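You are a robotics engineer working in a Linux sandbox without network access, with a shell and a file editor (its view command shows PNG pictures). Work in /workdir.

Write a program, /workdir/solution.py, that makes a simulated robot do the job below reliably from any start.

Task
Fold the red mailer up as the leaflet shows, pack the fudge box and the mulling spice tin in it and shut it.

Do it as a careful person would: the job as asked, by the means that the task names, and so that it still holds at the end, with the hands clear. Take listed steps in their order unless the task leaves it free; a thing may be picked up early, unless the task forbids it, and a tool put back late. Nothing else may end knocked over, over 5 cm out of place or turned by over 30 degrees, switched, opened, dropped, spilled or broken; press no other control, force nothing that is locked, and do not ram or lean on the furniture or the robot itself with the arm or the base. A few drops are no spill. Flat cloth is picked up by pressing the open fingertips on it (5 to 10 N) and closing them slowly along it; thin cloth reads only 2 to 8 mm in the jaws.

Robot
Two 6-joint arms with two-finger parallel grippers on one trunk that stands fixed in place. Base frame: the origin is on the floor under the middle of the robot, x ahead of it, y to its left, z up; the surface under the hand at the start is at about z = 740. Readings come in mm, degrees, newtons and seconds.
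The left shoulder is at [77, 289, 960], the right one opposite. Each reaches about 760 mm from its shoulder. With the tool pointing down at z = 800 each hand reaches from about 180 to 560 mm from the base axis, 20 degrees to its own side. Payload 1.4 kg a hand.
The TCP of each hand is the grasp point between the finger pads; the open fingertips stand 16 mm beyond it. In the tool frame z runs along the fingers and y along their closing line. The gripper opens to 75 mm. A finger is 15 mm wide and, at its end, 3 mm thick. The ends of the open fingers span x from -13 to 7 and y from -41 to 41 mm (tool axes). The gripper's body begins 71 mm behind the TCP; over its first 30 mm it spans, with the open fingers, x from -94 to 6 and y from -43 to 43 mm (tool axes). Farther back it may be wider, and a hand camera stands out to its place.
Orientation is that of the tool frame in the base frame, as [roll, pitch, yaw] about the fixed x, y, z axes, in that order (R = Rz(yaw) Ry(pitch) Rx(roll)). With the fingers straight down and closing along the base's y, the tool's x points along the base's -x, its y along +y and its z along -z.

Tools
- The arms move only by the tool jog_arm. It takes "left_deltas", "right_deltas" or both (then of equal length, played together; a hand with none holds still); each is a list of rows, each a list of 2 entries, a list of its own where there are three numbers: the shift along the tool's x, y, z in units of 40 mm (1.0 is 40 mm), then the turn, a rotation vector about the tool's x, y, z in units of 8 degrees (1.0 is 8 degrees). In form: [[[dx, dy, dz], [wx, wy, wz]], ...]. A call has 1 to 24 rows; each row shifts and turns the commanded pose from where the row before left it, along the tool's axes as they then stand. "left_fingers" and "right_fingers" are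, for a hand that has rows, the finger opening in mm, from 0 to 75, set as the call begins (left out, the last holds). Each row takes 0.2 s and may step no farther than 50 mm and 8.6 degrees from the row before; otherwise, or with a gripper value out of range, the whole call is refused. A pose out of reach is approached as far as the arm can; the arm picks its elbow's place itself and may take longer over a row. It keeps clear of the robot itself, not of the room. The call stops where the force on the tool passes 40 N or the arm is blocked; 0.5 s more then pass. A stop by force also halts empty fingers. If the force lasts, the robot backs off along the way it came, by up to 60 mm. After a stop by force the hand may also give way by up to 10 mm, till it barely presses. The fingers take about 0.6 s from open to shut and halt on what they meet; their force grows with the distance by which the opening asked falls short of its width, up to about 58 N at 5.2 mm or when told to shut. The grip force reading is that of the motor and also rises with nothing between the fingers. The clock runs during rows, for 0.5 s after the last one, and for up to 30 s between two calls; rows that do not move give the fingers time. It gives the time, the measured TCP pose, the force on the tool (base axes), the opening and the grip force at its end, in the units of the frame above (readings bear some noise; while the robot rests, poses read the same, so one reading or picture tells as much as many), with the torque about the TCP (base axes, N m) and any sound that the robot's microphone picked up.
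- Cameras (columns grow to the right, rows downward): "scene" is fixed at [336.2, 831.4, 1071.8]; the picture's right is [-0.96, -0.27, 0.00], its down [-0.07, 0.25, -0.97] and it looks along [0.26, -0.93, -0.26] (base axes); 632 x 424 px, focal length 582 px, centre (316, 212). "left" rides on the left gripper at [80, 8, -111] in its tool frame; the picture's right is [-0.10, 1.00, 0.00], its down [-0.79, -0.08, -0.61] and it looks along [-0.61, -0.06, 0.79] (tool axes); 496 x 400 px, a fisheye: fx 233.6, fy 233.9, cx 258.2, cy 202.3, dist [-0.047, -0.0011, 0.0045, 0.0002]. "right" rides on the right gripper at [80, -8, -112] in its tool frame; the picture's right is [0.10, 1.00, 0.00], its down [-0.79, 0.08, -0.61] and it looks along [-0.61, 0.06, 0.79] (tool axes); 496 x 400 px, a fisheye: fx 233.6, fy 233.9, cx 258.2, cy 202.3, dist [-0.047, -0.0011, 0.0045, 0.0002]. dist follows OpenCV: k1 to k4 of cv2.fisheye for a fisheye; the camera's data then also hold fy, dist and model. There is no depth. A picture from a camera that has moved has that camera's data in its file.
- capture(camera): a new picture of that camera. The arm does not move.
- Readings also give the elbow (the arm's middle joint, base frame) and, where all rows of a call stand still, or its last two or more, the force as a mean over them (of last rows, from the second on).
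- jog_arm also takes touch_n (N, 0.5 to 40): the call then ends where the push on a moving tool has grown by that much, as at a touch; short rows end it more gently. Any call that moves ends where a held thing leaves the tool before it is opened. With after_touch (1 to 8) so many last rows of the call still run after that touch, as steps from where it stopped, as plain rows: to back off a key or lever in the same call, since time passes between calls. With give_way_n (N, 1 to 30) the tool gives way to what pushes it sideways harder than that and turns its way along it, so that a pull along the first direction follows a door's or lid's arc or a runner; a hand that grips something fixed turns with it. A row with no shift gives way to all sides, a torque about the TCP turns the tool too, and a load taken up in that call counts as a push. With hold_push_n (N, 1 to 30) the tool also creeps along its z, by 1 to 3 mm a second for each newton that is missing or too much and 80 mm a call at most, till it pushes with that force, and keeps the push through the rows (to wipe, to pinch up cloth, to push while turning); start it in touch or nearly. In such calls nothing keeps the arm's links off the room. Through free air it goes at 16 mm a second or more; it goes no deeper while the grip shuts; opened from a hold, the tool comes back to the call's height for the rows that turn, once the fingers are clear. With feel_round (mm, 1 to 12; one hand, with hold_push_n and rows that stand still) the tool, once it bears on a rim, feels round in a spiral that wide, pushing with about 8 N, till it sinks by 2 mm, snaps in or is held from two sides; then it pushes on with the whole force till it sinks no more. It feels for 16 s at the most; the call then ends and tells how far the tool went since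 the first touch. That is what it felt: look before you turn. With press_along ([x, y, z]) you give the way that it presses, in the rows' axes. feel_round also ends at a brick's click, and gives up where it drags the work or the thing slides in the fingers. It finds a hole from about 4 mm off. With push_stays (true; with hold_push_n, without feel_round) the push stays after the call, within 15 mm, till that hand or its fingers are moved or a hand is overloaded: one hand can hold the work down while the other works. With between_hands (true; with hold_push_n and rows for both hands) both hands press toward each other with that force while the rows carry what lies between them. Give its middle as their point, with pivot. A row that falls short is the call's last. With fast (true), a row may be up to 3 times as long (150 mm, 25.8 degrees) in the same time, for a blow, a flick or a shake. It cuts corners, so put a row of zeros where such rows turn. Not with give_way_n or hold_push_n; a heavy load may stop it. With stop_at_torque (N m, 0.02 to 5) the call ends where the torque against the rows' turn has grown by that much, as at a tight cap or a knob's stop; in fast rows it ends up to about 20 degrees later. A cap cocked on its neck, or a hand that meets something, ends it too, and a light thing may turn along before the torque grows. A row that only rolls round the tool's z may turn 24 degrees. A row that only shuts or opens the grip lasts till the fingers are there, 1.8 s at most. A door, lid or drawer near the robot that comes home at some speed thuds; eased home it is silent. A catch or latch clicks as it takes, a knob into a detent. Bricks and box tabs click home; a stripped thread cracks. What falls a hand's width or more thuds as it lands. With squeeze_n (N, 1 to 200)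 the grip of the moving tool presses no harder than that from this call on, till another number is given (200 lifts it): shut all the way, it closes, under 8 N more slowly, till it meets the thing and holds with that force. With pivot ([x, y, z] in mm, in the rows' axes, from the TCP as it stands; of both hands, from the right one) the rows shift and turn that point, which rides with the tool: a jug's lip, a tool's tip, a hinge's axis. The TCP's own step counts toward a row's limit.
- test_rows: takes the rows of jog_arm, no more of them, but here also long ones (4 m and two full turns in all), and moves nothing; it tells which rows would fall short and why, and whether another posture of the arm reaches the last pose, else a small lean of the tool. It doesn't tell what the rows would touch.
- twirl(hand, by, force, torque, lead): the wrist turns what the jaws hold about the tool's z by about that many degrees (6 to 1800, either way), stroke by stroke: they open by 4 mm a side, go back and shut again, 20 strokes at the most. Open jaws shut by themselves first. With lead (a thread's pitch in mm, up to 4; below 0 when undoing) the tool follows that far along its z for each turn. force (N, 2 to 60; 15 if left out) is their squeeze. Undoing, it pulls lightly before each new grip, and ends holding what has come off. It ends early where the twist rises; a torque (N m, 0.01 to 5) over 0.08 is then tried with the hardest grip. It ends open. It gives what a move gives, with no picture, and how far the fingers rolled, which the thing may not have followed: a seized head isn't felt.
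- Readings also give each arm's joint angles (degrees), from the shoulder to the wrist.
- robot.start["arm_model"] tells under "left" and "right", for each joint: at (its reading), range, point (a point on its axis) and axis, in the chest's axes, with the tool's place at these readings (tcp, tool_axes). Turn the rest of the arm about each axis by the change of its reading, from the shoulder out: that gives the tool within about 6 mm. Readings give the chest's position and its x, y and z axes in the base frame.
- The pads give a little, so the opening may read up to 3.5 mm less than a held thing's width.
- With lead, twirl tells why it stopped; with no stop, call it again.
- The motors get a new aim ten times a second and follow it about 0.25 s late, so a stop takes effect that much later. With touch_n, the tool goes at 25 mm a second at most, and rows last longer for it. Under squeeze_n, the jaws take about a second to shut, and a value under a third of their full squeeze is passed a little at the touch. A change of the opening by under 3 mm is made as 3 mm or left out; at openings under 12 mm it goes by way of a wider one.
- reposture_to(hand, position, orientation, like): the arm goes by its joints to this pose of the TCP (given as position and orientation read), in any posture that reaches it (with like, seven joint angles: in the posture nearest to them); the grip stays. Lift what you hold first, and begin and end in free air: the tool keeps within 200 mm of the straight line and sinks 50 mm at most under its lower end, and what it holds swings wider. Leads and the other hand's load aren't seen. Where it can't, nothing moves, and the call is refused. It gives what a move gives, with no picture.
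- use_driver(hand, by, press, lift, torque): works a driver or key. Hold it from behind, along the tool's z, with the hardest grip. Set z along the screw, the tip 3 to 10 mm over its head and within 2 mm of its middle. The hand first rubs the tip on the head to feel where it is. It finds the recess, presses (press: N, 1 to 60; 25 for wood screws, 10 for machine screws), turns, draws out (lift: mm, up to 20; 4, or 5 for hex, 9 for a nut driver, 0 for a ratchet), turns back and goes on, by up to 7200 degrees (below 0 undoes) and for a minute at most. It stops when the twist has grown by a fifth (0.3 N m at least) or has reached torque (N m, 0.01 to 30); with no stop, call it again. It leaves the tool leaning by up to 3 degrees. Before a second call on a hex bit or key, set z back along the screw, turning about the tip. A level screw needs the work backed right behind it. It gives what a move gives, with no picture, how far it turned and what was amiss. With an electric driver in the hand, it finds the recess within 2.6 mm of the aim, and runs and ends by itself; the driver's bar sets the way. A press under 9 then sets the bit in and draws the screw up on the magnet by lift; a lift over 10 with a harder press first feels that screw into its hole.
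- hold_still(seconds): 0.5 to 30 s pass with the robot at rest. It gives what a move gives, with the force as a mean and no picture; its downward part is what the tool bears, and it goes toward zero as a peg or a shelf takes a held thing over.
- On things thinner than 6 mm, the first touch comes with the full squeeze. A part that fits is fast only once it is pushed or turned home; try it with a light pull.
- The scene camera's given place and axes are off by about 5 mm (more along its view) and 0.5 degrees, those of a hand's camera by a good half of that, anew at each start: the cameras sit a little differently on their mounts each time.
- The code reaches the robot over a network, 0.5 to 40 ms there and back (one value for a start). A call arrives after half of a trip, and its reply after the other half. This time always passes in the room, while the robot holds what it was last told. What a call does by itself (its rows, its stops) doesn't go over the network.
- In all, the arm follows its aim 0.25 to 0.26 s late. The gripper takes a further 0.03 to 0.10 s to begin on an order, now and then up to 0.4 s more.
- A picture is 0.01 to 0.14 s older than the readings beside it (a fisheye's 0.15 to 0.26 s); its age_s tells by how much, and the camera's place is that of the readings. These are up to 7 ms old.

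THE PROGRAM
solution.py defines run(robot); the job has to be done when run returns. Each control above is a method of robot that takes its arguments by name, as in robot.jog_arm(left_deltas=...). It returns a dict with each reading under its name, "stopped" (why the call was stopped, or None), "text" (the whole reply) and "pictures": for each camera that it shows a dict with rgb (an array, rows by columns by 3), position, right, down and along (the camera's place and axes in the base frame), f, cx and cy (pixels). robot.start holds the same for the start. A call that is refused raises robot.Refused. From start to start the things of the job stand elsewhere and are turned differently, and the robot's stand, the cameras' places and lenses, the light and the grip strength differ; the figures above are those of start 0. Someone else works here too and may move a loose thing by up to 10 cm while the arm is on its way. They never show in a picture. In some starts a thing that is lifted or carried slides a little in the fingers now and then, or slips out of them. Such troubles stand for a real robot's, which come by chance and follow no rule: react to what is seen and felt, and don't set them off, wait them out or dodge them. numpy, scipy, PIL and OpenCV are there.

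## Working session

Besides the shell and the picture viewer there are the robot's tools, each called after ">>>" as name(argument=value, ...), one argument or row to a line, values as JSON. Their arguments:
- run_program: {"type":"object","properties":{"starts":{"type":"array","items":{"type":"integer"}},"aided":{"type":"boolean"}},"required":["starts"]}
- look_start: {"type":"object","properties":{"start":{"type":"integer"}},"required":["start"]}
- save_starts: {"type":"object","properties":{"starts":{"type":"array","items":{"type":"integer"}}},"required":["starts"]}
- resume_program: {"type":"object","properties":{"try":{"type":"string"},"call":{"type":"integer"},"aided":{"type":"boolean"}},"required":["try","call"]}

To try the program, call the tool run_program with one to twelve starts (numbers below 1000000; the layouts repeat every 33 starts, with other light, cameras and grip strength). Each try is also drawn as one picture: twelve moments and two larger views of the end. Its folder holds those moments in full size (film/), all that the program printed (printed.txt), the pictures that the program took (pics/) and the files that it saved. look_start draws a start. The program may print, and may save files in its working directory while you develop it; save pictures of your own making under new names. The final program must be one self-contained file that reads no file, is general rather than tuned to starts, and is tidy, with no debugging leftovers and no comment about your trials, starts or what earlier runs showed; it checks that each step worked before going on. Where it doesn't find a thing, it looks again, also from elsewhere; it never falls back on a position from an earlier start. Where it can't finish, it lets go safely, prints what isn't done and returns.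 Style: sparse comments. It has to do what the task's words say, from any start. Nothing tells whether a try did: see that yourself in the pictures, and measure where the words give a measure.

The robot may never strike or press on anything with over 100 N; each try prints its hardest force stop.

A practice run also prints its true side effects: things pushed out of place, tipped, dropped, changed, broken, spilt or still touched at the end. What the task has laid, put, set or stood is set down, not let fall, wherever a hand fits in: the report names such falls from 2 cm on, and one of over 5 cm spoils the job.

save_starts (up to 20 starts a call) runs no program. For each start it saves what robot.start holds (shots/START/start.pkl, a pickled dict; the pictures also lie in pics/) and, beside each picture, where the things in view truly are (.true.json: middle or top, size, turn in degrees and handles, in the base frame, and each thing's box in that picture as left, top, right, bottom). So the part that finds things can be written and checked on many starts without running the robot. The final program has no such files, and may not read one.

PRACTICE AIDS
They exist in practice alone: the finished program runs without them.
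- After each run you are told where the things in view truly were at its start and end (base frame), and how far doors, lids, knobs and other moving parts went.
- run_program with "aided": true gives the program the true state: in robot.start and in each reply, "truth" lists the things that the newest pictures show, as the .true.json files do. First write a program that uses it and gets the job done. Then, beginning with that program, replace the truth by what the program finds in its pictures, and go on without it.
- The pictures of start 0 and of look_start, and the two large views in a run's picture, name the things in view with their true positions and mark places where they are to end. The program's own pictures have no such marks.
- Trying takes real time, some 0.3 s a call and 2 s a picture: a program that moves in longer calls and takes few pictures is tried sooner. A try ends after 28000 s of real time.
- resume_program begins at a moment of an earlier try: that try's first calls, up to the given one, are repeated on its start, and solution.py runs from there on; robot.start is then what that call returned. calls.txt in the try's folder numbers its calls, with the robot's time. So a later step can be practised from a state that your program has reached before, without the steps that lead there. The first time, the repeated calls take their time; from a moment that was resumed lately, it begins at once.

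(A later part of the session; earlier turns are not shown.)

>>> run_program(
  starts=[33002,33017,33015,33018,33021,33022,33023,33024,33026,33028,33031,33032],
  aided=true,
)

```text
start 33002: the program ran to its end; ended at 819 s after 468 calls; force stops 0; side effects: none; picture: runs/098_start33002/film.png
truly, at the start (base frame, mm): red mailer middle [394.0, 55.0, 741.0], turned -88.0 degrees; fudge box middle [485.0, 322.0, 749.0], turned 28.0 degrees; red mailer inside top [398.0, 55.0, 743.0], turned -88.0 degrees; mulling spice tin middle [320.0, -296.0, 749.0], turned -126.0 degrees; red mailer right front ear middle [312.0, -64.0, 741.0], turned to -0.0 degrees (shut 90.0, open 0.0); red mailer front wall middle [306.0, 51.0, 741.0], turned to 0.0 degrees (shut 90.0, open 0.0); red mailer right outer wall middle [399.0, -70.0, 741.0], turned to -0.0 degrees (shut 90.0, open 0.0); red mailer right wall top middle [401.0, -105.0, 741.0], turned to 0.0 degrees (shut 90.0, open 0.0); red mailer right inner wall middle [402.0, -139.0, 741.0], turned to 0.0 degrees (shut 90.0, open 0.0); red mailer right back ear middle [485.0, -56.0, 741.0], turned to 0.0 degrees (shut 90.0, open 0.0); red mailer left front ear middle [303.0, 166.0, 741.0], turned to -0.0 degrees (shut 90.0, open 0.0); red mailer back wall middle [482.0, 58.0, 741.0], turned to -0.0 degrees (shut 90.0, open 0.0); red mailer left inner wall middle [386.0, 249.0, 741.0], turned to 0.0 degrees (shut 90.0, open 0.0); red mailer left outer wall middle [389.0, 180.0, 741.0], turned to -0.0 degrees (shut 90.0, open 0.0); red mailer left wall top middle [388.0, 215.0, 741.0], turned to 0.0 degrees (shut 90.0, open 0.0); red mailer right lid wing middle [573.0, -43.0, 741.0],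 turned to 0.0 degrees (shut 90.0, open 0.0)
truly, at the end (base frame, mm): red mailer middle [389.0, -1.0, 741.0], turned -92.0 degrees; fudge box middle [393.0, -5.0, 752.0], turned -91.0 degrees; red mailer inside top [393.0, -1.0, 743.0], turned -92.0 degrees; mulling spice tin middle [391.0, -5.0, 770.0], turned 87.0 degrees; red mailer right wall top middle [386.0, -91.0, 805.0], turned to 90.1 degrees (shut 90.0, open 0.0); red mailer left wall top middle [392.0, 89.0, 804.0], turned to 91.6 degrees (shut 90.0, open 0.0); red mailer right outer wall middle [385.0, -95.0, 773.0], turned to 89.6 degrees (shut 90.0, open 0.0); red mailer right inner wall middle [386.0, -88.0, 774.0], turned to 89.3 degrees (shut 90.0, open 0.0); red mailer left outer wall middle [392.0, 92.0, 773.0], turned to 89.6 degrees (shut 90.0, open 0.0); red mailer left inner wall middle [392.0, 85.0, 773.0], turned to 87.8 degrees (shut 90.0, open 0.0); red mailer left lid wing middle [393.0, 78.0, 779.0], turned to 95.3 degrees (shut 90.0, open 0.0); red mailer lid middle [389.0, -1.0, 802.0], turned to 91.2 degrees (shut 90.0, open 0.0); red mailer front wall middle [332.0, 1.0, 773.0], turned to 89.2 degrees (shut 90.0, open 0.0); red mailer tuck flap middle [335.0, 1.0, 772.0], turned to 88.4 degrees (shut 90.0, open 0.0); red mailer back wall middle [445.0, -3.0, 773.0], turned to 91.2 degrees (shut 90.0, open 0.0)
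truly, parts that move: red mailer right front ear turns from 90 (shut) to 0 (open) degrees: -0 at the start, -9.2 to 172 on the way, 89.5 at the end; red mailer front wall turns from 90 (shut) to 0 (open) degrees: 0 at the start, 0 to 142.2 on the way, 89.2 at the end; red mailer right outer wall turns from 90 (shut) to 0 (open) degrees: -0 at the start, -0 to 90.4 on the way, 89.6 at the end; red mailer right wall top turns from 90 (shut) to 0 (open) degrees: 0 at the start, -0.1 to 99.2 on the way, 90.1 at the end; red mailer right inner wall turns from 90 (shut) to 0 (open) degrees: 0 at the start, 0 to 104.3 on the way, 89.3 at the end; red mailer right back ear turns from 90 (shut) to 0 (open) degrees: 0 at the start, -76.9 to 172 on the way, 89.5 at the end; red mailer left front ear turns from 90 (shut) to 0 (open) degrees: -0 at the start, -9.2 to 172 on the way, 89.5 at the end; red mailer back wall turns from 90 (shut) to 0 (open) degrees: -0 at the start, -0 to 160.9 on the way, 91.2 at the end
DONE

start 33017: the program ran to its end; ended at 723 s after 424 calls; force stops 0; side effects: none; picture: runs/098_start33017/film.png
truly, at the start (base frame, mm): red mailer middle [406.0, -27.0, 741.0], turned -52.0 degrees; fudge box middle [382.0, 317.0, 749.0], turned 80.0 degrees; red mailer inside top [409.0, -24.0, 743.0], turned -52.0 degrees; mulling spice tin middle [506.0, -385.0, 749.0], turned 130.0 degrees; red mailer left inner wall middle [286.0, 126.0, 741.0], turned to 0.0 degrees (shut 90.0, open 0.0); red mailer left wall top middle [307.0, 99.0, 741.0], turned to 0.0 degrees (shut 90.0, open 0.0); red mailer left outer wall middle [328.0, 72.0, 741.0], turned to -0.0 degrees (shut 90.0, open 0.0); red mailer left back ear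 middle [403.0, 117.0, 741.0], turned to 0.0 degrees (shut 90.0, open 0.0); red mailer left front ear middle [266.0, 10.0, 741.0], turned to -0.0 degrees (shut 90.0, open 0.0); red mailer left lid wing middle [478.0, 164.0, 741.0], turned to 0.0 degrees (shut 90.0, open 0.0); red mailer back wall middle [475.0, 28.0, 741.0], turned to -0.0 degrees (shut 90.0, open 0.0); red mailer front wall middle [337.0, -81.0, 741.0], turned to 0.0 degrees (shut 90.0, open 0.0); red mailer lid middle [543.0, 81.0, 741.0], turned to -0.0 degrees (shut 90.0, open 0.0); red mailer tuck flap middle [608.0, 132.0, 741.0], turned to -0.0 degrees (shut 90.0, open 0.0); red mailer right back ear middle [545.0, -64.0, 741.0], turned to 0.0 degrees (shut 90.0, open 0.0); red mailer right outer wall middle [483.0, -125.0, 741.0], turned to -0.0 degrees (shut 90.0, open 0.0)
truly, at the end (base frame, mm): red mailer middle [392.0, 2.0, 741.0], turned -91.0 degrees; fudge box middle [394.0, -4.0, 752.0], turned 89.0 degrees; red mailer inside top [396.0, 2.0, 743.0], turned -91.0 degrees; mulling spice tin middle [393.0, -2.0, 770.0], turned -91.0 degrees; red mailer right wall top middle [390.0, -88.0, 804.0], turned to 90.6 degrees (shut 90.0, open 0.0); red mailer left wall top middle [394.0, 92.0, 805.0], turned to 84.2 degrees (shut 90.0, open 0.0); red mailer right outer wall middle [390.0, -92.0, 773.0], turned to 89.6 degrees (shut 90.0, open 0.0); red mailer right inner wall middle [390.0, -85.0, 773.0], turned to 88.8 degrees (shut 90.0, open 0.0); red mailer left outer wall middle [394.0, 95.0, 773.0], turned to 89.6 degrees (shut 90.0, open 0.0); red mailer left inner wall middle [394.0, 88.0, 774.0], turned to 95.1 degrees (shut 90.0, open 0.0); red mailer left lid wing middle [394.0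, 82.0, 779.0], turned to 94.2 degrees (shut 90.0, open 0.0); red mailer lid middle [392.0, 2.0, 802.0], turned to 91.2 degrees (shut 90.0, open 0.0); red mailer front wall middle [335.0, 3.0, 773.0], turned to 89.2 degrees (shut 90.0, open 0.0); red mailer tuck flap middle [338.0, 3.0, 772.0], turned to 88.4 degrees (shut 90.0, open 0.0); red mailer back wall middle [448.0, 1.0, 773.0], turned to 91.2 degrees (shut 90.0, open 0.0)
truly, parts that move: red mailer left inner wall turns from 90 (shut) to 0 (open) degrees: 0 at the start, -0.1 to 99.1 on the way, 95.1 at the end; red mailer left wall top turns from 90 (shut) to 0 (open) degrees: 0 at the start, -0.1 to 98.7 on the way, 84.2 at the end; red mailer left outer wall turns from 90 (shut) to 0 (open) degrees: -0 at the start, -0.1 to 90.6 on the way, 89.6 at the end; red mailer left back ear turns from 90 (shut) to 0 (open) degrees: 0 at the start, -77.2 to 161.9 on the way, 89.5 at the end; red mailer left front ear turns from 90 (shut) to 0 (open) degrees: -0 at the start, -8 to 172 on the way, 89.5 at the end; red mailer left lid wing turns from 90 (shut) to 0 (open) degrees: 0 at the start, 0 to 172 on the way, 94.2 at the end; red mailer back wall turns from 90 (shut) to 0 (open) degrees: -0 at the start, -0 to 161 on the way, 91.2 at the end; red mailer front wall turns from 90 (shut) to 0 (open) degrees: 0 at the start, 0 to 141.4 on the way, 89.2 at the end
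DONE

start 33015: the program ran to its end; ended at 770 s after 458 calls; force stops 0; side effects: none; picture: runs/098_start33015/film.png
truly, at the start (base frame, mm): red mailer middle [435.0, -56.0, 741.0], turned -91.0 degrees; fudge box middle [579.0, 220.0, 749.0], turned 36.0 degrees; red mailer inside top [439.0, -56.0, 743.0], turned -91.0 degrees; mulling spice tin middle [390.0, -390.0, 749.0], turned 119.0 degrees; red mailer left front ear middle [351.0, 60.0, 741.0], turned to -0.0 degrees (shut 90.0, open 0.0); red mailer left outer wall middle [438.0, 69.0, 741.0], turned to -0.0 degrees (shut 90.0, open 0.0); red mailer left wall top middle [438.0, 104.0, 741.0], turned to 0.0 degrees (shut 90.0, open 0.0); red mailer left inner wall middle [439.0, 138.0, 741.0], turned to 0.0 degrees (shut 90.0, open 0.0); red mailer front wall middle [347.0, -55.0, 741.0], turned to 0.0 degrees (shut 90.0, open 0.0); red mailer left back ear middle [524.0, 57.0, 741.0], turned to 0.0 degrees (shut 90.0, open 0.0); red mailer back wall middle [523.0, -58.0, 741.0], turned to -0.0 degrees (shut 90.0, open 0.0); red mailer right front ear middle [346.0, -170.0, 741.0], turned to -0.0 degrees (shut 90.0, open 0.0); red mailer right outer wall middle [433.0, -181.0, 741.0], turned to -0.0 degrees (shut 90.0, open 0.0); red mailer left lid wing middle [612.0, 46.0, 741.0], turned to 0.0 degrees (shut 90.0, open 0.0); red mailer right wall top middle [432.0, -216.0, 741.0], turned to 0.0 degrees (shut 90.0, open 0.0); red mailer lid middle [610.0, -60.0, 741.0], turned to -0.0 degrees (shut 90.0, open 0.0)
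truly, at the end (base frame, mm): red mailer middle [417.0, -4.0, 741.0], turned -89.0 degrees; fudge box middle [417.0, -2.0, 752.0], turned -88.0 degrees; red mailer inside top [421.0, -4.0, 743.0], turned -89.0 degrees; mulling spice tin middle [414.0, -2.0, 770.0], turned -89.0 degrees; red mailer right wall top middle [418.0, -94.0, 805.0], turned to 90.2 degrees (shut 90.0, open 0.0); red mailer right front ear middle [386.0, -94.0, 772.0], turned to 89.5 degrees (shut 90.0, open 0.0); red mailer left wall top middle [415.0, 86.0, 804.0], turned to 91.1 degrees (shut 90.0, open 0.0); red mailer right outer wall middle [418.0, -97.0, 773.0], turned to 89.6 degrees (shut 90.0, open 0.0); red mailer left outer wall middle [415.0, 90.0, 773.0], turned to 89.6 degrees (shut 90.0, open 0.0); red mailer right inner wall middle [418.0, -90.0, 774.0], turned to 89.1 degrees (shut 90.0, open 0.0); red mailer left inner wall middle [415.0, 82.0, 773.0], turned to 88.3 degrees (shut 90.0, open 0.0); red mailer left lid wing middle [416.0, 76.0, 779.0], turned to 94.8 degrees (shut 90.0, open 0.0); red mailer front wall middle [360.0, -5.0, 773.0], turned to 89.2 degrees (shut 90.0, open 0.0); red mailer tuck flap middle [363.0, -5.0, 772.0], turned to 88.4 degrees (shut 90.0, open 0.0); red mailer lid middle [417.0, -4.0, 802.0], turned to 91.2 degrees (shut 90.0, open 0.0); red mailer back wall middle [472.0, -3.0, 773.0], turned to 91.2 degrees (shut 90.0, open 0.0)
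truly, parts that move: red mailer left front ear turns from 90 (shut) to 0 (open) degrees: -0 at the start, -7.5 to 172 on the way, 89.5 at the end; red mailer left outer wall turns from 90 (shut) to 0 (open) degrees: -0 at the start, -0 to 90.4 on the way, 89.6 at the end; red mailer left wall top turns from 90 (shut) to 0 (open) degrees: 0 at the start, -0.1 to 98.4 on the way, 91.1 at the end; red mailer left inner wall turns from 90 (shut) to 0 (open) degrees: 0 at the start, -0.1 to 110.3 on the way, 88.3 at the end; red mailer front wall turns from 90 (shut) to 0 (open) degrees: 0 at the start, 0 to 141.3 on the way, 89.2 at the end; red mailer left back ear turns from 90 (shut) to 0 (open) degrees: 0 at the start, -76.7 to 158.3 on the way, 89.5 at the end; red mailer back wall turns from 90 (shut) to 0 (open) degrees: -0 at the start, -0 to 160.8 on the way, 91.2 at the end; red mailer right front ear turns from 90 (shut) to 0 (open) degrees: -0 at the start, -7.5 to 172 on the way, 89.5 at the end
DONE

start 33018: the program ran to its end; ended at 757 s after 444 calls; force stops 0; side effects: none; picture: runs/098_start33018/film.png
truly, at the start (base frame, mm): red mailer middle [416.0, 15.0, 741.0], turned 114.0 degrees; fudge box middle [670.0, 291.0, 749.0], turned 177.0 degrees; red mailer inside top [413.0, 13.0, 743.0], turned 114.0 degrees; mulling spice tin middle [621.0, -313.0, 749.0], turned -75.0 degrees; red mailer right inner wall middle [338.0, 193.0, 741.0], turned to 0.0 degrees (shut 90.0, open 0.0); red mailer right wall top middle [352.0, 161.0, 741.0], turned to 0.0 degrees (shut 90.0, open 0.0); red mailer left lid wing middle [298.0, -152.0, 741.0], turned to 0.0 degrees (shut 90.0, open 0.0); red mailer right front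 ear middle [450.0, 155.0, 741.0], turned to -0.0 degrees (shut 90.0, open 0.0)
truly, at the end (base frame, mm): red mailer middle [375.0, 2.0, 741.0], turned -92.0 degrees; fudge box middle [378.0, -1.0, 752.0], turned 88.0 degrees; red mailer inside top [379.0, 2.0, 743.0], turned -92.0 degrees; mulling spice tin middle [375.0, -2.0, 770.0], turned 88.0 degrees; red mailer right wall top middle [372.0, -88.0, 804.0], turned to 91.2 degrees (shut 90.0, open 0.0); red mailer left wall top middle [378.0, 92.0, 805.0], turned to 90.1 degrees (shut 90.0, open 0.0); red mailer right outer wall middle [372.0, -92.0, 773.0], turned to 89.6 degrees (shut 90.0, open 0.0); red mailer left outer wall middle [379.0, 95.0, 773.0], turned to 89.6 degrees (shut 90.0, open 0.0); red mailer right inner wall middle [372.0, -85.0, 773.0], turned to 88.1 degrees (shut 90.0, open 0.0); red mailer left inner wall middle [378.0, 88.0, 774.0], turned to 89.3 degrees (shut 90.0, open 0.0); red mailer left lid wing middle [379.0, 82.0, 779.0], turned to 94.0 degrees (shut 90.0, open 0.0); red mailer lid middle [376.0, 2.0, 802.0], turned to 91.4 degrees (shut 90.0, open 0.0); red mailer front wall middle [318.0, 4.0, 773.0], turned to 89.3 degrees (shut 90.0, open 0.0); red mailer tuck flap middle [321.0, 4.0, 772.0], turned to 88.2 degrees (shut 90.0, open 0.0); red mailer back wall middle [431.0, 0.0, 773.0], turned to 91.1 degrees (shut 90.0, open 0.0)
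truly, parts that move: red mailer right inner wall turns from 90 (shut) to 0 (open) degrees: 0 at the start, 0 to 99.5 on the way, 88.1 at the end; red mailer right wall top turns from 90 (shut) to 0 (open) degrees: 0 at the start, 0 to 99.4 on the way, 91.2 at the end; red mailer left lid wing turns from 90 (shut) to 0 (open) degrees: 0 at the start, 0 to 172 on the way, 94 at the end; red mailer right front ear turns from 90 (shut) to 0 (open) degrees: -0 at the start, -8.8 to 172 on the way, 89.5 at the end; red mailer right outer wall turns from 90 (shut) to 0 (open) degrees: -0 at the start, -0 to 90.4 on the way, 89.6 at the end; red mailer right back ear turns from 90 (shut) to 0 (open) degrees: 0 at the start, -76.8 to 169.9 on the way, 89.5 at the end; red mailer right lid wing turns from 90 (shut) to 0 (open) degrees: 0 at the start, -0.5 to 172 on the way, 94.7 at the end; red mailer front wall turns from 90 (shut) to 0 (open) degrees: 0 at the start, 0 to 141.9 on the way, 89.3 at the end
DONE

start 33021: the program ran to its end; ended at 737 s after 428 calls; force stops 0; side effects: none; picture: runs/098_start33021/film.png
truly, at the start (base frame, mm): red mailer middle [329.0, 63.0, 741.0], turned -110.0 degrees; fudge box middle [459.0, 344.0, 749.0], turned 77.0 degrees; red mailer inside top [332.0, 61.0, 743.0], turned -110.0 degrees; mulling spice tin middle [395.0, -332.0, 749.0], turned 81.0 degrees; red mailer right inner wall middle [262.0, -120.0, 741.0], turned to 0.0 degrees (shut 90.0, open 0.0); red mailer right wall top middle [274.0, -88.0, 741.0], turned to 0.0 degrees (shut 90.0, open 0.0); red mailer right outer wall middle [286.0, -55.0, 741.0], turned to -0.0 degrees (shut 90.0, open 0.0); red mailer right back ear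 middle [371.0, -75.0, 741.0], turned to 0.0 degrees (shut 90.0, open 0.0); red mailer right lid wing middle [457.0, -96.0, 741.0], turned to 0.0 degrees (shut 90.0, open 0.0); red mailer right front ear middle [208.0, -16.0, 741.0], turned to -0.0 degrees (shut 90.0, open 0.0); red mailer back wall middle [412.0, 32.0, 741.0], turned to -0.0 degrees (shut 90.0, open 0.0); red mailer lid middle [493.0, 3.0, 741.0], turned to -0.0 degrees (shut 90.0, open 0.0); red mailer front wall middle [246.0, 93.0, 741.0], turned to 0.0 degrees (shut 90.0, open 0.0); red mailer tuck flap middle [570.0, -25.0, 741.0], turned to -0.0 degrees (shut 90.0, open 0.0); red mailer left back ear middle [449.0, 141.0, 741.0], turned to 0.0 degrees (shut 90.0, open 0.0); red mailer left outer wall middle [371.0, 180.0, 741.0], turned to -0.0 degrees (shut 90.0, open 0.0)
truly, at the end (base frame, mm): red mailer middle [400.0, -3.0, 741.0], turned -91.0 degrees; fudge box middle [401.0, -2.0, 752.0], turned 91.0 degrees; red mailer inside top [404.0, -4.0, 743.0], turned -91.0 degrees; mulling spice tin middle [399.0, -6.0, 770.0], turned -91.0 degrees; red mailer right wall top middle [399.0, -94.0, 804.0], turned to 91.0 degrees (shut 90.0, open 0.0); red mailer left wall top middle [402.0, 87.0, 805.0], turned to 89.7 degrees (shut 90.0, open 0.0); red mailer right front ear middle [367.0, -93.0, 772.0], turned to 89.5 degrees (shut 90.0, open 0.0); red mailer right outer wall middle [399.0, -97.0, 773.0], turned to 89.6 degrees (shut 90.0, open 0.0); red mailer left outer wall middle [402.0, 90.0, 773.0], turned to 89.6 degrees (shut 90.0, open 0.0); red mailer right inner wall middle [399.0, -90.0, 773.0], turned to 88.3 degrees (shut 90.0, open 0.0); red mailer left inner wall middle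 [402.0, 83.0, 774.0], turned to 89.6 degrees (shut 90.0, open 0.0); red mailer left lid wing middle [403.0, 76.0, 779.0], turned to 95.0 degrees (shut 90.0, open 0.0); red mailer front wall middle [343.0, -3.0, 773.0], turned to 89.2 degrees (shut 90.0, open 0.0); red mailer lid middle [401.0, -4.0, 802.0], turned to 91.2 degrees (shut 90.0, open 0.0); red mailer tuck flap middle [346.0, -3.0, 772.0], turned to 88.4 degrees (shut 90.0, open 0.0); red mailer back wall middle [456.0, -4.0, 773.0], turned to 91.2 degrees (shut 90.0, open 0.0)
truly, parts that move: red mailer right inner wall turns from 90 (shut) to 0 (open) degrees: 0 at the start, 0 to 109.6 on the way, 88.3 at the end; red mailer right wall top turns from 90 (shut) to 0 (open) degrees: 0 at the start, 0 to 99.3 on the way, 91 at the end; red mailer right outer wall turns from 90 (shut) to 0 (open) degrees: -0 at the start, -0 to 90.4 on the way, 89.6 at the end; red mailer right back ear turns from 90 (shut) to 0 (open) degrees: 0 at the start, -76.9 to 169.9 on the way, 89.5 at the end; red mailer right lid wing turns from 90 (shut) to 0 (open) degrees: 0 at the start, -0.6 to 172 on the way, 94.7 at the end; red mailer right front ear turns from 90 (shut) to 0 (open) degrees: -0 at the start, -10.1 to 172 on the way, 89.5 at the end; red mailer back wall turns from 90 (shut) to 0 (open) degrees: -0 at the start, -0 to 160.9 on the way, 91.2 at the end; red mailer lid turns from 90 (shut) to 0 (open) degrees: -0 at the start, -28.1 to 91.2 on the way, 91.2 at the end
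DONE

start 33022: the program ran to its end; ended at 833 s after 496 calls; force stops 0; side effects: none; picture: runs/098_start33022/film.png
truly, at the start (base frame, mm): red mailer middle [369.0, 4.0, 741.0], turned -116.0 degrees; fudge box middle [386.0, 382.0, 749.0], turned -163.0 degrees; red mailer inside top [372.0, 2.0, 743.0], turned -116.0 degrees; mulling spice tin middle [512.0, -288.0, 749.0], turned 61.0 degrees; red mailer left front ear middle [341.0, 145.0, 741.0], turned to -0.0 degrees (shut 90.0, open 0.0); red mailer front wall middle [290.0, 42.0, 741.0], turned to 0.0 degrees (shut 90.0, open 0.0); red mailer left outer wall middle [423.0, 116.0, 741.0], turned to -0.0 degrees (shut 90.0, open 0.0); red mailer left wall top middle [439.0, 147.0, 741.0], turned to 0.0 degrees (shut 90.0, open 0.0); red mailer left inner wall middle [453.0, 178.0, 741.0], turned to 0.0 degrees (shut 90.0, open 0.0); red mailer left back ear middle [497.0, 69.0, 741.0], turned to 0.0 degrees (shut 90.0, open 0.0); red mailer right front ear middle [241.0, -62.0, 741.0], turned to -0.0 degrees (shut 90.0, open 0.0); red mailer right inner wall middle [284.0, -171.0, 741.0], turned to 0.0 degrees (shut 90.0, open 0.0); red mailer back wall middle [448.0, -35.0, 741.0], turned to -0.0 degrees (shut 90.0, open 0.0); red mailer right wall top middle [299.0, -140.0, 741.0], turned to 0.0 degrees (shut 90.0, open 0.0); red mailer right outer wall middle [314.0, -109.0, 741.0], turned to -0.0 degrees (shut 90.0, open 0.0); red mailer right back ear middle [397.0, -138.0, 741.0], turned to 0.0 degrees (shut 90.0, open 0.0)
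truly, at the end (base frame, mm): red mailer middle [412.0, -6.0, 741.0], turned -90.0 degrees; red mailer inside top [416.0, -6.0, 743.0], turned -90.0 degrees; mulling spice tin middle [411.0, -10.0, 770.0], turned 90.0 degrees; red mailer right wall top middle [412.0, -97.0, 805.0], turned to 87.0 degrees (shut 90.0, open 0.0); red mailer left wall top middle [412.0, 84.0, 805.0], turned to 86.0 degrees (shut 90.0, open 0.0); red mailer right outer wall middle [412.0, -100.0, 773.0], turned to 89.6 degrees (shut 90.0, open 0.0); red mailer left outer wall middle [412.0, 87.0, 773.0], turned to 89.6 degrees (shut 90.0, open 0.0); red mailer right inner wall middle [412.0, -93.0, 774.0], turned to 92.4 degrees (shut 90.0, open 0.0); red mailer left inner wall middle [412.0, 80.0, 774.0], turned to 93.3 degrees (shut 90.0, open 0.0); red mailer left lid wing middle [413.0, 74.0, 779.0], turned to 95.2 degrees (shut 90.0, open 0.0); red mailer front wall middle [355.0, -6.0, 773.0], turned to 89.2 degrees (shut 90.0, open 0.0); red mailer tuck flap middle [358.0, -6.0, 772.0], turned to 88.4 degrees (shut 90.0, open 0.0); red mailer lid middle [412.0, -6.0, 802.0], turned to 91.2 degrees (shut 90.0, open 0.0); red mailer back wall middle [467.0, -6.0, 773.0], turned to 91.2 degrees (shut 90.0, open 0.0)
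truly, parts that move: red mailer left front ear turns from 90 (shut) to 0 (open) degrees: -0 at the start, -8.4 to 172 on the way, 89.5 at the end; red mailer front wall turns from 90 (shut) to 0 (open) degrees: 0 at the start, 0 to 141.7 on the way, 89.2 at the end; red mailer left outer wall turns from 90 (shut) to 0 (open) degrees: -0 at the start, -0 to 90.4 on the way, 89.6 at the end; red mailer left wall top turns from 90 (shut) to 0 (open) degrees: 0 at the start, 0 to 99 on the way, 86 at the end; red mailer left inner wall turns from 90 (shut) to 0 (open) degrees: 0 at the start, 0 to 109.6 on the way, 93.3 at the end; red mailer left back ear turns from 90 (shut) to 0 (open) degrees: 0 at the start, -76.8 to 162.2 on the way, 89.5 at the end; red mailer right front ear turns from 90 (shut) to 0 (open) degrees: -0 at the start, -8.4 to 172 on the way, 89.5 at the end; red mailer right inner wall turns from 90 (shut) to 0 (open) degrees: 0 at the start, 0 to 108.8 on the way, 92.4 at the end
DONE

start 33023: the program ran to its end; ended at 723 s after 423 calls; force stops 0; side effects: none; picture: runs/098_start33023/film.png
truly, at the start (base frame, mm): red mailer middle [452.0, 82.0, 741.0], turned 20.0 degrees; fudge box middle [376.0, 424.0, 749.0], turned 151.0 degrees; red mailer inside top [451.0, 86.0, 743.0], turned 20.0 degrees; mulling spice tin middle [334.0, -154.0, 749.0], turned 39.0 degrees; red mailer left inner wall middle [269.0, 16.0, 741.0], turned to 0.0 degrees (shut 90.0, open 0.0); red mailer left wall top middle [302.0, 28.0, 741.0], turned to 0.0 degrees (shut 90.0, open 0.0); red mailer left outer wall middle [334.0, 39.0, 741.0], turned to -0.0 degrees (shut 90.0, open 0.0); red mailer left front ear middle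 [373.0, -39.0, 741.0], turned to -0.0 degrees (shut 90.0, open 0.0); red mailer left lid wing middle [294.0, 210.0, 741.0], turned to 0.0 degrees (shut 90.0, open 0.0); red mailer tuck flap middle [365.0, 324.0, 741.0], turned to -0.0 degrees (shut 90.0, open 0.0); red mailer lid middle [393.0, 246.0, 741.0], turned to -0.0 degrees (shut 90.0, open 0.0); red mailer left back ear middle [315.0, 124.0, 741.0], turned to 0.0 degrees (shut 90.0, open 0.0); red mailer back wall middle [422.0, 165.0, 741.0], turned to -0.0 degrees (shut 90.0, open 0.0); red mailer front wall middle [482.0, -1.0, 741.0], turned to 0.0 degrees (shut 90.0, open 0.0); red mailer right lid wing middle [492.0, 282.0, 741.0], turned to 0.0 degrees (shut 90.0, open 0.0); red mailer right back ear middle [531.0, 202.0, 741.0], turned to 0.0 degrees (shut 90.0, open 0.0)
truly, at the end (base frame, mm): red mailer middle [382.0, 1.0, 741.0], turned -91.0 degrees; fudge box middle [386.0, -2.0, 752.0], turned 88.0 degrees; red mailer inside top [386.0, 1.0, 743.0], turned -91.0 degrees; mulling spice tin middle [384.0, 0.0, 770.0], turned 89.0 degrees; red mailer left wall top middle [384.0, 91.0, 804.0], turned to 90.7 degrees (shut 90.0, open 0.0); red mailer right wall top middle [381.0, -89.0, 805.0], turned to 90.0 degrees (shut 90.0, open 0.0); red mailer left outer wall middle [384.0, 95.0, 773.0], turned to 89.6 degrees (shut 90.0, open 0.0); red mailer right outer wall middle [381.0, -92.0, 773.0], turned to 89.6 degrees (shut 90.0, open 0.0); red mailer left inner wall middle [384.0, 88.0, 773.0], turned to 88.6 degrees (shut 90.0, open 0.0); red mailer right inner wall middle [381.0, -85.0, 774.0], turned to 89.4 degrees (shut 90.0, open 0.0); red mailer left lid wing middle [385.0, 82.0,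 779.0], turned to 93.4 degrees (shut 90.0, open 0.0); red mailer front wall middle [325.0, 2.0, 773.0], turned to 89.2 degrees (shut 90.0, open 0.0); red mailer lid middle [383.0, 1.0, 802.0], turned to 91.2 degrees (shut 90.0, open 0.0); red mailer tuck flap middle [328.0, 2.0, 772.0], turned to 88.4 degrees (shut 90.0, open 0.0); red mailer back wall middle [438.0, 0.0, 773.0], turned to 91.2 degrees (shut 90.0, open 0.0)
truly, parts that move: red mailer left inner wall turns from 90 (shut) to 0 (open) degrees: 0 at the start, 0 to 100.4 on the way, 88.6 at the end; red mailer left wall top turns from 90 (shut) to 0 (open) degrees: 0 at the start, -0.1 to 98.8 on the way, 90.7 at the end; red mailer left outer wall turns from 90 (shut) to 0 (open) degrees: -0 at the start, -0 to 90.4 on the way, 89.6 at the end; red mailer left front ear turns from 90 (shut) to 0 (open) degrees: -0 at the start, -9.2 to 172 on the way, 89.5 at the end; red mailer left lid wing turns from 90 (shut) to 0 (open) degrees: 0 at the start, 0 to 172 on the way, 93.4 at the end; red mailer tuck flap turns from 90 (shut) to 0 (open) degrees: -0 at the start, -0 to 117.4 on the way, 88.4 at the end; red mailer lid turns from 90 (shut) to 0 (open) degrees: -0 at the start, -29.3 to 91.3 on the way, 91.2 at the end; red mailer left back ear turns from 90 (shut) to 0 (open) degrees: 0 at the start, -77.1 to 161.4 on the way, 89.5 at the end
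DONE

start 33024: the program ran to its end; ended at 744 s after 440 calls; force stops 0; side effects: none; picture: runs/098_start33024/film.png
truly, at the start (base frame, mm): red mailer middle [369.0, 59.0, 741.0], turned -117.0 degrees; fudge box middle [632.0, 348.0, 749.0], turned 104.0 degrees; red mailer inside top [373.0, 57.0, 743.0], turned -117.0 degrees; mulling spice tin middle [447.0, -246.0, 749.0], turned -109.0 degrees; red mailer right wall top middle [297.0, -84.0, 741.0], turned to 0.0 degrees (shut 90.0, open 0.0); red mailer right inner wall middle [281.0, -114.0, 741.0], turned to 0.0 degrees (shut 90.0, open 0.0); red mailer right outer wall middle [312.0, -53.0, 741.0], turned to -0.0 degrees (shut 90.0, open 0.0); red mailer right back ear middle [394.0, -83.0, 741.0], turned to 0.0 degrees (shut 90.0, open 0.0); red mailer right front ear middle [240.0, -5.0, 741.0], turned to -0.0 degrees (shut 90.0, open 0.0); red mailer right lid wing middle [477.0, -114.0, 741.0], turned to 0.0 degrees (shut 90.0, open 0.0); red mailer back wall middle [448.0, 19.0, 741.0], turned to -0.0 degrees (shut 90.0, open 0.0); red mailer front wall middle [291.0, 98.0, 741.0], turned to 0.0 degrees (shut 90.0, open 0.0); red mailer lid middle [525.0, -20.0, 741.0], turned to -0.0 degrees (shut 90.0, open 0.0); red mailer tuck flap middle [598.0, -58.0, 741.0], turned to -0.0 degrees (shut 90.0, open 0.0); red mailer left back ear middle [498.0, 122.0, 741.0], turned to 0.0 degrees (shut 90.0, open 0.0); red mailer left outer wall middle [426.0, 170.0, 741.0], turned to -0.0 degrees (shut 90.0, open 0.0)
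truly, at the end (base frame, mm): red mailer middle [396.0, -1.0, 741.0], turned -91.0 degrees; fudge box middle [399.0, 6.0, 752.0], turned -90.0 degrees; red mailer inside top [400.0, -1.0, 743.0], turned -91.0 degrees; mulling spice tin middle [396.0, 11.0, 770.0], turned 88.0 degrees; red mailer left wall top middle [399.0, 89.0, 805.0], turned to 88.9 degrees (shut 90.0, open 0.0); red mailer right wall top middle [394.0, -91.0, 805.0], turned to 90.0 degrees (shut 90.0, open 0.0); red mailer left outer wall middle [399.0, 93.0, 773.0], turned to 89.6 degrees (shut 90.0, open 0.0); red mailer right outer wall middle [394.0, -94.0, 773.0], turned to 89.6 degrees (shut 90.0, open 0.0); red mailer left inner wall middle [399.0, 86.0, 774.0], turned to 90.5 degrees (shut 90.0, open 0.0); red mailer right inner wall middle [394.0, -87.0, 774.0], turned to 89.3 degrees (shut 90.0, open 0.0); red mailer left lid wing middle [399.0, 79.0, 779.0], turned to 95.1 degrees (shut 90.0, open 0.0); red mailer front wall middle [340.0, 1.0, 773.0], turned to 89.2 degrees (shut 90.0, open 0.0); red mailer lid middle [397.0, -1.0, 802.0], turned to 91.2 degrees (shut 90.0, open 0.0); red mailer tuck flap middle [343.0, 1.0, 772.0], turned to 88.4 degrees (shut 90.0, open 0.0); red mailer back wall middle [452.0, -2.0, 773.0], turned to 91.2 degrees (shut 90.0, open 0.0)
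truly, parts that move: red mailer right wall top turns from 90 (shut) to 0 (open) degrees: 0 at the start, -0.1 to 99.2 on the way, 90 at the end; red mailer right inner wall turns from 90 (shut) to 0 (open) degrees: 0 at the start, 0 to 100.2 on the way, 89.3 at the end; red mailer right outer wall turns from 90 (shut) to 0 (open) degrees: -0 at the start, -0 to 90.4 on the way, 89.6 at the end; red mailer right back ear turns from 90 (shut) to 0 (open) degrees: 0 at the start, -75.1 to 172 on the way, 89.5 at the end; red mailer right front ear turns from 90 (shut) to 0 (open) degrees: -0 at the start, -9.8 to 172 on the way, 89.5 at the end; red mailer right lid wing turns from 90 (shut) to 0 (open) degrees: 0 at the start, 0 to 172 on the way, 94.6 at the end; red mailer back wall turns from 90 (shut) to 0 (open) degrees: -0 at the start, -0 to 160.3 on the way, 91.2 at the end; red mailer front wall turns from 90 (shut) to 0 (open) degrees: 0 at the start, 0 to 142.4 on the way, 89.2 at the end
DONE

start 33026: the program ran to its end; ended at 751 s after 440 calls; force stops 0; side effects: none; picture: runs/098_start33026/film.png
truly, at the start (base frame, mm): red mailer middle [417.0, -93.0, 741.0], turned -55.0 degrees; fudge box middle [417.0, 361.0, 749.0], turned 21.0 degrees; red mailer inside top [421.0, -90.0, 743.0], turned -55.0 degrees; mulling spice tin middle [474.0, -400.0, 749.0], turned -73.0 degrees; red mailer front wall middle [345.0, -143.0, 741.0], turned to 0.0 degrees (shut 90.0, open 0.0); red mailer left front ear middle [280.0, -48.0, 741.0], turned to -0.0 degrees (shut 90.0, open 0.0); red mailer right front ear middle [412.0, -236.0, 741.0], turned to -0.0 degrees (shut 90.0, open 0.0); red mailer left outer wall middle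 [346.0, 10.0, 741.0], turned to -0.0 degrees (shut 90.0, open 0.0); red mailer left wall top middle [326.0, 39.0, 741.0], turned to 0.0 degrees (shut 90.0, open 0.0); red mailer right outer wall middle [489.0, -195.0, 741.0], turned to -0.0 degrees (shut 90.0, open 0.0); red mailer left inner wall middle [306.0, 67.0, 741.0], turned to 0.0 degrees (shut 90.0, open 0.0); red mailer back wall middle [490.0, -42.0, 741.0], turned to -0.0 degrees (shut 90.0, open 0.0); red mailer right wall top middle [509.0, -224.0, 741.0], turned to 0.0 degrees (shut 90.0, open 0.0); red mailer left back ear middle [423.0, 51.0, 741.0], turned to 0.0 degrees (shut 90.0, open 0.0); red mailer right inner wall middle [528.0, -252.0, 741.0], turned to 0.0 degrees (shut 90.0, open 0.0); red mailer right back ear middle [554.0, -137.0, 741.0], turned to 0.0 degrees (shut 90.0, open 0.0)
truly, at the end (base frame, mm): red mailer middle [394.0, 3.0, 741.0], turned -89.0 degrees; red mailer inside top [398.0, 3.0, 743.0], turned -89.0 degrees; mulling spice tin middle [398.0, 0.0, 770.0], turned 91.0 degrees; red mailer left wall top middle [393.0, 93.0, 805.0], turned to 90.1 degrees (shut 90.0, open 0.0); red mailer right wall top middle [395.0, -87.0, 804.0], turned to 90.7 degrees (shut 90.0, open 0.0); red mailer left outer wall middle [393.0, 96.0, 773.0], turned to 89.6 degrees (shut 90.0, open 0.0); red mailer right outer wall middle [395.0, -91.0, 773.0], turned to 89.6 degrees (shut 90.0, open 0.0); red mailer left inner wall middle [393.0, 89.0, 774.0], turned to 89.2 degrees (shut 90.0, open 0.0); red mailer left lid wing middle [394.0, 83.0, 779.0], turned to 93.6 degrees (shut 90.0, open 0.0); red mailer right inner wall middle [395.0, -84.0, 773.0], turned to 88.7 degrees (shut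 90.0, open 0.0); red mailer front wall middle [337.0, 2.0, 773.0], turned to 89.2 degrees (shut 90.0, open 0.0); red mailer tuck flap middle [340.0, 2.0, 772.0], turned to 88.4 degrees (shut 90.0, open 0.0); red mailer lid middle [395.0, 3.0, 802.0], turned to 91.2 degrees (shut 90.0, open 0.0); red mailer back wall middle [450.0, 3.0, 773.0], turned to 91.2 degrees (shut 90.0, open 0.0)
truly, parts that move: red mailer front wall turns from 90 (shut) to 0 (open) degrees: 0 at the start, 0 to 143.7 on the way, 89.2 at the end; red mailer left front ear turns from 90 (shut) to 0 (open) degrees: -0 at the start, -12.8 to 172 on the way, 89.5 at the end; red mailer right front ear turns from 90 (shut) to 0 (open) degrees: -0 at the start, -12.8 to 172 on the way, 89.5 at the end; red mailer left outer wall turns from 90 (shut) to 0 (open) degrees: -0 at the start, -1.1 to 90.4 on the way, 89.6 at the end; red mailer left wall top turns from 90 (shut) to 0 (open) degrees: 0 at the start, -0.1 to 98.3 on the way, 90.1 at the end; red mailer right outer wall turns from 90 (shut) to 0 (open) degrees: -0 at the start, -0 to 90.4 on the way, 89.6 at the end; red mailer left inner wall turns from 90 (shut) to 0 (open) degrees: 0 at the start, 0 to 109.3 on the way, 89.2 at the end; red mailer back wall turns from 90 (shut) to 0 (open) degrees: -0 at the start, -0 to 160.8 on the way, 91.2 at the end
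DONE

start 33028: the program ran to its end; ended at 792 s after 464 calls; force stops 0; side effects: none; picture: runs/098_start33028/film.png
truly, at the start (base frame, mm): red mailer middle [391.0, -90.0, 741.0], turned -112.0 degrees; fudge box middle [663.0, 187.0, 749.0], turned 164.0 degrees; red mailer inside top [395.0, -91.0, 743.0], turned -112.0 degrees; mulling spice tin middle [544.0, -413.0, 749.0], turned -134.0 degrees; red mailer right inner wall middle [317.0, -269.0, 741.0], turned to 0.0 degrees (shut 90.0, open 0.0); red mailer right wall top middle [330.0, -237.0, 741.0], turned to 0.0 degrees (shut 90.0, open 0.0); red mailer right outer wall middle [344.0, -205.0, 741.0], turned to -0.0 degrees (shut 90.0, open 0.0); red mailer right back ear middle [428.0, -229.0, 741.0], turned to 0.0 degrees (shut 90.0, open 0.0); red mailer right lid wing middle [513.0, -254.0, 741.0], turned to 0.0 degrees (shut 90.0, open 0.0); red mailer left inner wall middle [465.0, 90.0, 741.0], turned to 0.0 degrees (shut 90.0, open 0.0)
truly, at the end (base frame, mm): red mailer middle [399.0, 1.0, 741.0], turned -90.0 degrees; fudge box middle [401.0, -3.0, 752.0], turned 90.0 degrees; red mailer inside top [403.0, 1.0, 743.0], turned -90.0 degrees; mulling spice tin middle [400.0, -1.0, 770.0], turned -89.0 degrees; red mailer right wall top middle [398.0, -89.0, 805.0], turned to 89.8 degrees (shut 90.0, open 0.0); red mailer left wall top middle [399.0, 91.0, 805.0], turned to 89.3 degrees (shut 90.0, open 0.0); red mailer right outer wall middle [398.0, -93.0, 773.0], turned to 89.6 degrees (shut 90.0, open 0.0); red mailer left outer wall middle [399.0, 94.0, 773.0], turned to 89.6 degrees (shut 90.0, open 0.0); red mailer right inner wall middle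 [398.0, -86.0, 774.0], turned to 89.5 degrees (shut 90.0, open 0.0); red mailer left inner wall middle [399.0, 87.0, 774.0], turned to 90.1 degrees (shut 90.0, open 0.0); red mailer left lid wing middle [400.0, 81.0, 779.0], turned to 94.4 degrees (shut 90.0, open 0.0); red mailer lid middle [399.0, 1.0, 802.0], turned to 91.2 degrees (shut 90.0, open 0.0); red mailer front wall middle [342.0, 1.0, 773.0], turned to 89.2 degrees (shut 90.0, open 0.0); red mailer tuck flap middle [345.0, 1.0, 772.0], turned to 88.4 degrees (shut 90.0, open 0.0); red mailer back wall middle [454.0, 0.0, 773.0], turned to 91.2 degrees (shut 90.0, open 0.0)
truly, parts that move: red mailer right inner wall turns from 90 (shut) to 0 (open) degrees: 0 at the start, 0 to 109.6 on the way, 89.5 at the end; red mailer right wall top turns from 90 (shut) to 0 (open) degrees: 0 at the start, 0 to 99.3 on the way, 89.8 at the end; red mailer right outer wall turns from 90 (shut) to 0 (open) degrees: -0 at the start, -0 to 90.4 on the way, 89.6 at the end; red mailer right back ear turns from 90 (shut) to 0 (open) degrees: 0 at the start, -77.4 to 171.1 on the way, 89.5 at the end; red mailer right lid wing turns from 90 (shut) to 0 (open) degrees: 0 at the start, 0 to 172 on the way, 94.6 at the end; red mailer left inner wall turns from 90 (shut) to 0 (open) degrees: 0 at the start, -0.1 to 109.4 on the way, 90.1 at the end; red mailer left front ear turns from 90 (shut) to 0 (open) degrees: -0 at the start, -12.8 to 172 on the way, 89.5 at the end; red mailer left wall top turns from 90 (shut) to 0 (open) degrees: 0 at the start, 0 to 98.7 on the way, 89.3 at the end
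DONE

start 33031: the program ran to its end; ended at 724 s after 433 calls; force stops 0; side effects: none; picture: runs/098_start33031/film.png
truly, at the start (base frame, mm): red mailer middle [451.0, 15.0, 741.0], turned 84.0 degrees; fudge box middle [370.0, 386.0, 749.0], turned 123.0 degrees; red mailer inside top [447.0, 15.0, 743.0], turned 84.0 degrees; mulling spice tin middle [321.0, -358.0, 749.0], turned -80.0 degrees; red mailer right lid wing middle [288.0, 138.0, 741.0], turned to 0.0 degrees (shut 90.0, open 0.0); red mailer right back ear middle [377.0, 138.0, 741.0], turned to 0.0 degrees (shut 90.0, open 0.0); red mailer lid middle [277.0, 33.0, 741.0], turned to -0.0 degrees (shut 90.0, open 0.0); red mailer left back ear middle [352.0, -90.0, 741.0], turned to 0.0 degrees (shut 90.0, open 0.0); red mailer back wall middle [363.0, 24.0, 741.0], turned to -0.0 degrees (shut 90.0, open 0.0); red mailer left lid wing middle [266.0, -71.0, 741.0], turned to 0.0 degrees (shut 90.0, open 0.0); red mailer tuck flap middle [195.0, 42.0, 741.0], turned to -0.0 degrees (shut 90.0, open 0.0); red mailer left inner wall middle [430.0, -178.0, 741.0], turned to 0.0 degrees (shut 90.0, open 0.0); red mailer left wall top middle [434.0, -144.0, 741.0], turned to 0.0 degrees (shut 90.0, open 0.0); red mailer right outer wall middle [464.0, 139.0, 741.0], turned to -0.0 degrees (shut 90.0, open 0.0); red mailer left outer wall middle [438.0, -109.0, 741.0], turned to -0.0 degrees (shut 90.0, open 0.0); red mailer right wall top middle [468.0, 174.0, 741.0], turned to 0.0 degrees (shut 90.0, open 0.0)
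truly, at the end (base frame, mm): red mailer middle [395.0, -3.0, 741.0], turned -91.0 degrees; fudge box middle [398.0, -6.0, 752.0], turned -90.0 degrees; red mailer inside top [399.0, -3.0, 743.0], turned -91.0 degrees; mulling spice tin middle [398.0, -6.0, 770.0], turned 90.0 degrees; red mailer right wall top middle [394.0, -93.0, 805.0], turned to 90.2 degrees (shut 90.0, open 0.0); red mailer left wall top middle [396.0, 87.0, 805.0], turned to 90.2 degrees (shut 90.0, open 0.0); red mailer right outer wall middle [394.0, -97.0, 773.0], turned to 89.6 degrees (shut 90.0, open 0.0); red mailer left outer wall middle [396.0, 90.0, 773.0], turned to 89.6 degrees (shut 90.0, open 0.0); red mailer right inner wall middle [394.0, -90.0, 774.0], turned to 89.1 degrees (shut 90.0, open 0.0); red mailer left inner wall middle [396.0, 83.0, 774.0], turned to 89.1 degrees (shut 90.0, open 0.0); red mailer left lid wing middle [396.0, 77.0, 779.0], turned to 94.6 degrees (shut 90.0, open 0.0); red mailer lid middle [395.0, -3.0, 802.0], turned to 91.2 degrees (shut 90.0, open 0.0); red mailer front wall middle [338.0, -3.0, 773.0], turned to 89.2 degrees (shut 90.0, open 0.0); red mailer tuck flap middle [341.0, -3.0, 772.0], turned to 88.4 degrees (shut 90.0, open 0.0); red mailer back wall middle [451.0, -4.0, 773.0], turned to 91.2 degrees (shut 90.0, open 0.0)
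truly, parts that move: red mailer right lid wing turns from 90 (shut) to 0 (open) degrees: 0 at the start, 0 to 172 on the way, 94.5 at the end; red mailer right back ear turns from 90 (shut) to 0 (open) degrees: 0 at the start, -76.9 to 165.4 on the way, 89.5 at the end; red mailer lid turns from 90 (shut) to 0 (open) degrees: -0 at the start, -42.3 to 91.2 on the way, 91.2 at the end; red mailer left back ear turns from 90 (shut) to 0 (open) degrees: 0 at the start, -76.9 to 159.5 on the way, 89.5 at the end; red mailer back wall turns from 90 (shut) to 0 (open) degrees: -0 at the start, -0 to 160.9 on the way, 91.2 at the end; red mailer left lid wing turns from 90 (shut) to 0 (open) degrees: 0 at the start, 0 to 172 on the way, 94.6 at the end; red mailer tuck flap turns from 90 (shut) to 0 (open) degrees: -0 at the start, -1.4 to 117.6 on the way, 88.4 at the end; red mailer left inner wall turns from 90 (shut) to 0 (open) degrees: 0 at the start, 0 to 111.6 on the way, 89.1 at the end
DONE

start 33032: the program ran to its end; ended at 749 s after 453 calls; force stops 1, the hardest at 40 N; side effects: none; picture: runs/098_start33032/film.png
truly, at the start (base frame, mm): red mailer middle [363.0, -140.0, 741.0], turned -94.0 degrees; fudge box middle [520.0, 217.0, 749.0], turned -169.0 degrees; red mailer inside top [367.0, -140.0, 743.0], turned -94.0 degrees; mulling spice tin middle [510.0, -356.0, 749.0], turned 50.0 degrees; red mailer right inner wall middle [349.0, -334.0, 741.0], turned to 0.0 degrees (shut 90.0, open 0.0); red mailer right wall top middle [351.0, -299.0, 741.0], turned to 0.0 degrees (shut 90.0, open 0.0); red mailer right front ear middle [268.0, -248.0, 741.0], turned to -0.0 degrees (shut 90.0, open 0.0); red mailer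 right outer wall middle [354.0, -265.0, 741.0], turned to -0.0 degrees (shut 90.0, open 0.0); red mailer right back ear middle [441.0, -261.0, 741.0], turned to 0.0 degrees (shut 90.0, open 0.0); red mailer left inner wall middle [376.0, 54.0, 741.0], turned to 0.0 degrees (shut 90.0, open 0.0)
truly, at the end (base frame, mm): red mailer middle [393.0, -7.0, 741.0], turned -92.0 degrees; fudge box middle [398.0, -2.0, 752.0], turned 90.0 degrees; red mailer inside top [397.0, -7.0, 743.0], turned -92.0 degrees; mulling spice tin middle [396.0, -2.0, 770.0], turned 89.0 degrees; red mailer right wall top middle [391.0, -97.0, 805.0], turned to 89.6 degrees (shut 90.0, open 0.0); red mailer right front ear middle [359.0, -96.0, 772.0], turned to 89.5 degrees (shut 90.0, open 0.0); red mailer right outer wall middle [391.0, -101.0, 773.0], turned to 89.6 degrees (shut 90.0, open 0.0); red mailer left wall top middle [396.0, 83.0, 804.0], turned to 90.5 degrees (shut 90.0, open 0.0); red mailer right inner wall middle [391.0, -93.0, 774.0], turned to 89.7 degrees (shut 90.0, open 0.0); red mailer left outer wall middle [396.0, 86.0, 773.0], turned to 89.6 degrees (shut 90.0, open 0.0); red mailer left inner wall middle [396.0, 79.0, 773.0], turned to 88.9 degrees (shut 90.0, open 0.0); red mailer left lid wing middle [397.0, 73.0, 779.0], turned to 94.0 degrees (shut 90.0, open 0.0); red mailer lid middle [394.0, -7.0, 802.0], turned to 91.2 degrees (shut 90.0, open 0.0); red mailer front wall middle [336.0, -5.0, 773.0], turned to 89.2 degrees (shut 90.0, open 0.0); red mailer tuck flap middle [339.0, -6.0, 772.0], turned to 88.4 degrees (shut 90.0, open 0.0); red mailer back wall middle [449.0, -9.0, 773.0], turned to 91.2 degrees (shut 90.0, open 0.0)
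truly, parts that move: red mailer right inner wall turns from 90 (shut) to 0 (open) degrees: 0 at the start, 0 to 99.7 on the way, 89.7 at the end; red mailer right wall top turns from 90 (shut) to 0 (open) degrees: 0 at the start, -0.1 to 99.3 on the way, 89.6 at the end; red mailer right front ear turns from 90 (shut) to 0 (open) degrees: -0 at the start, -8.6 to 172 on the way, 89.5 at the end; red mailer right outer wall turns from 90 (shut) to 0 (open) degrees: -0 at the start, -0 to 90.4 on the way, 89.6 at the end; red mailer right back ear turns from 90 (shut) to 0 (open) degrees: 0 at the start, -77.6 to 169.4 on the way, 89.5 at the end; red mailer left inner wall turns from 90 (shut) to 0 (open) degrees: 0 at the start, 0 to 109.7 on the way, 88.9 at the end; red mailer left wall top turns from 90 (shut) to 0 (open) degrees: 0 at the start, 0 to 98.5 on the way, 90.5 at the end; red mailer left front ear turns from 90 (shut) to 0 (open) degrees: -0 at the start, -8.6 to 172 on the way, 89.5 at the end
DONE
```

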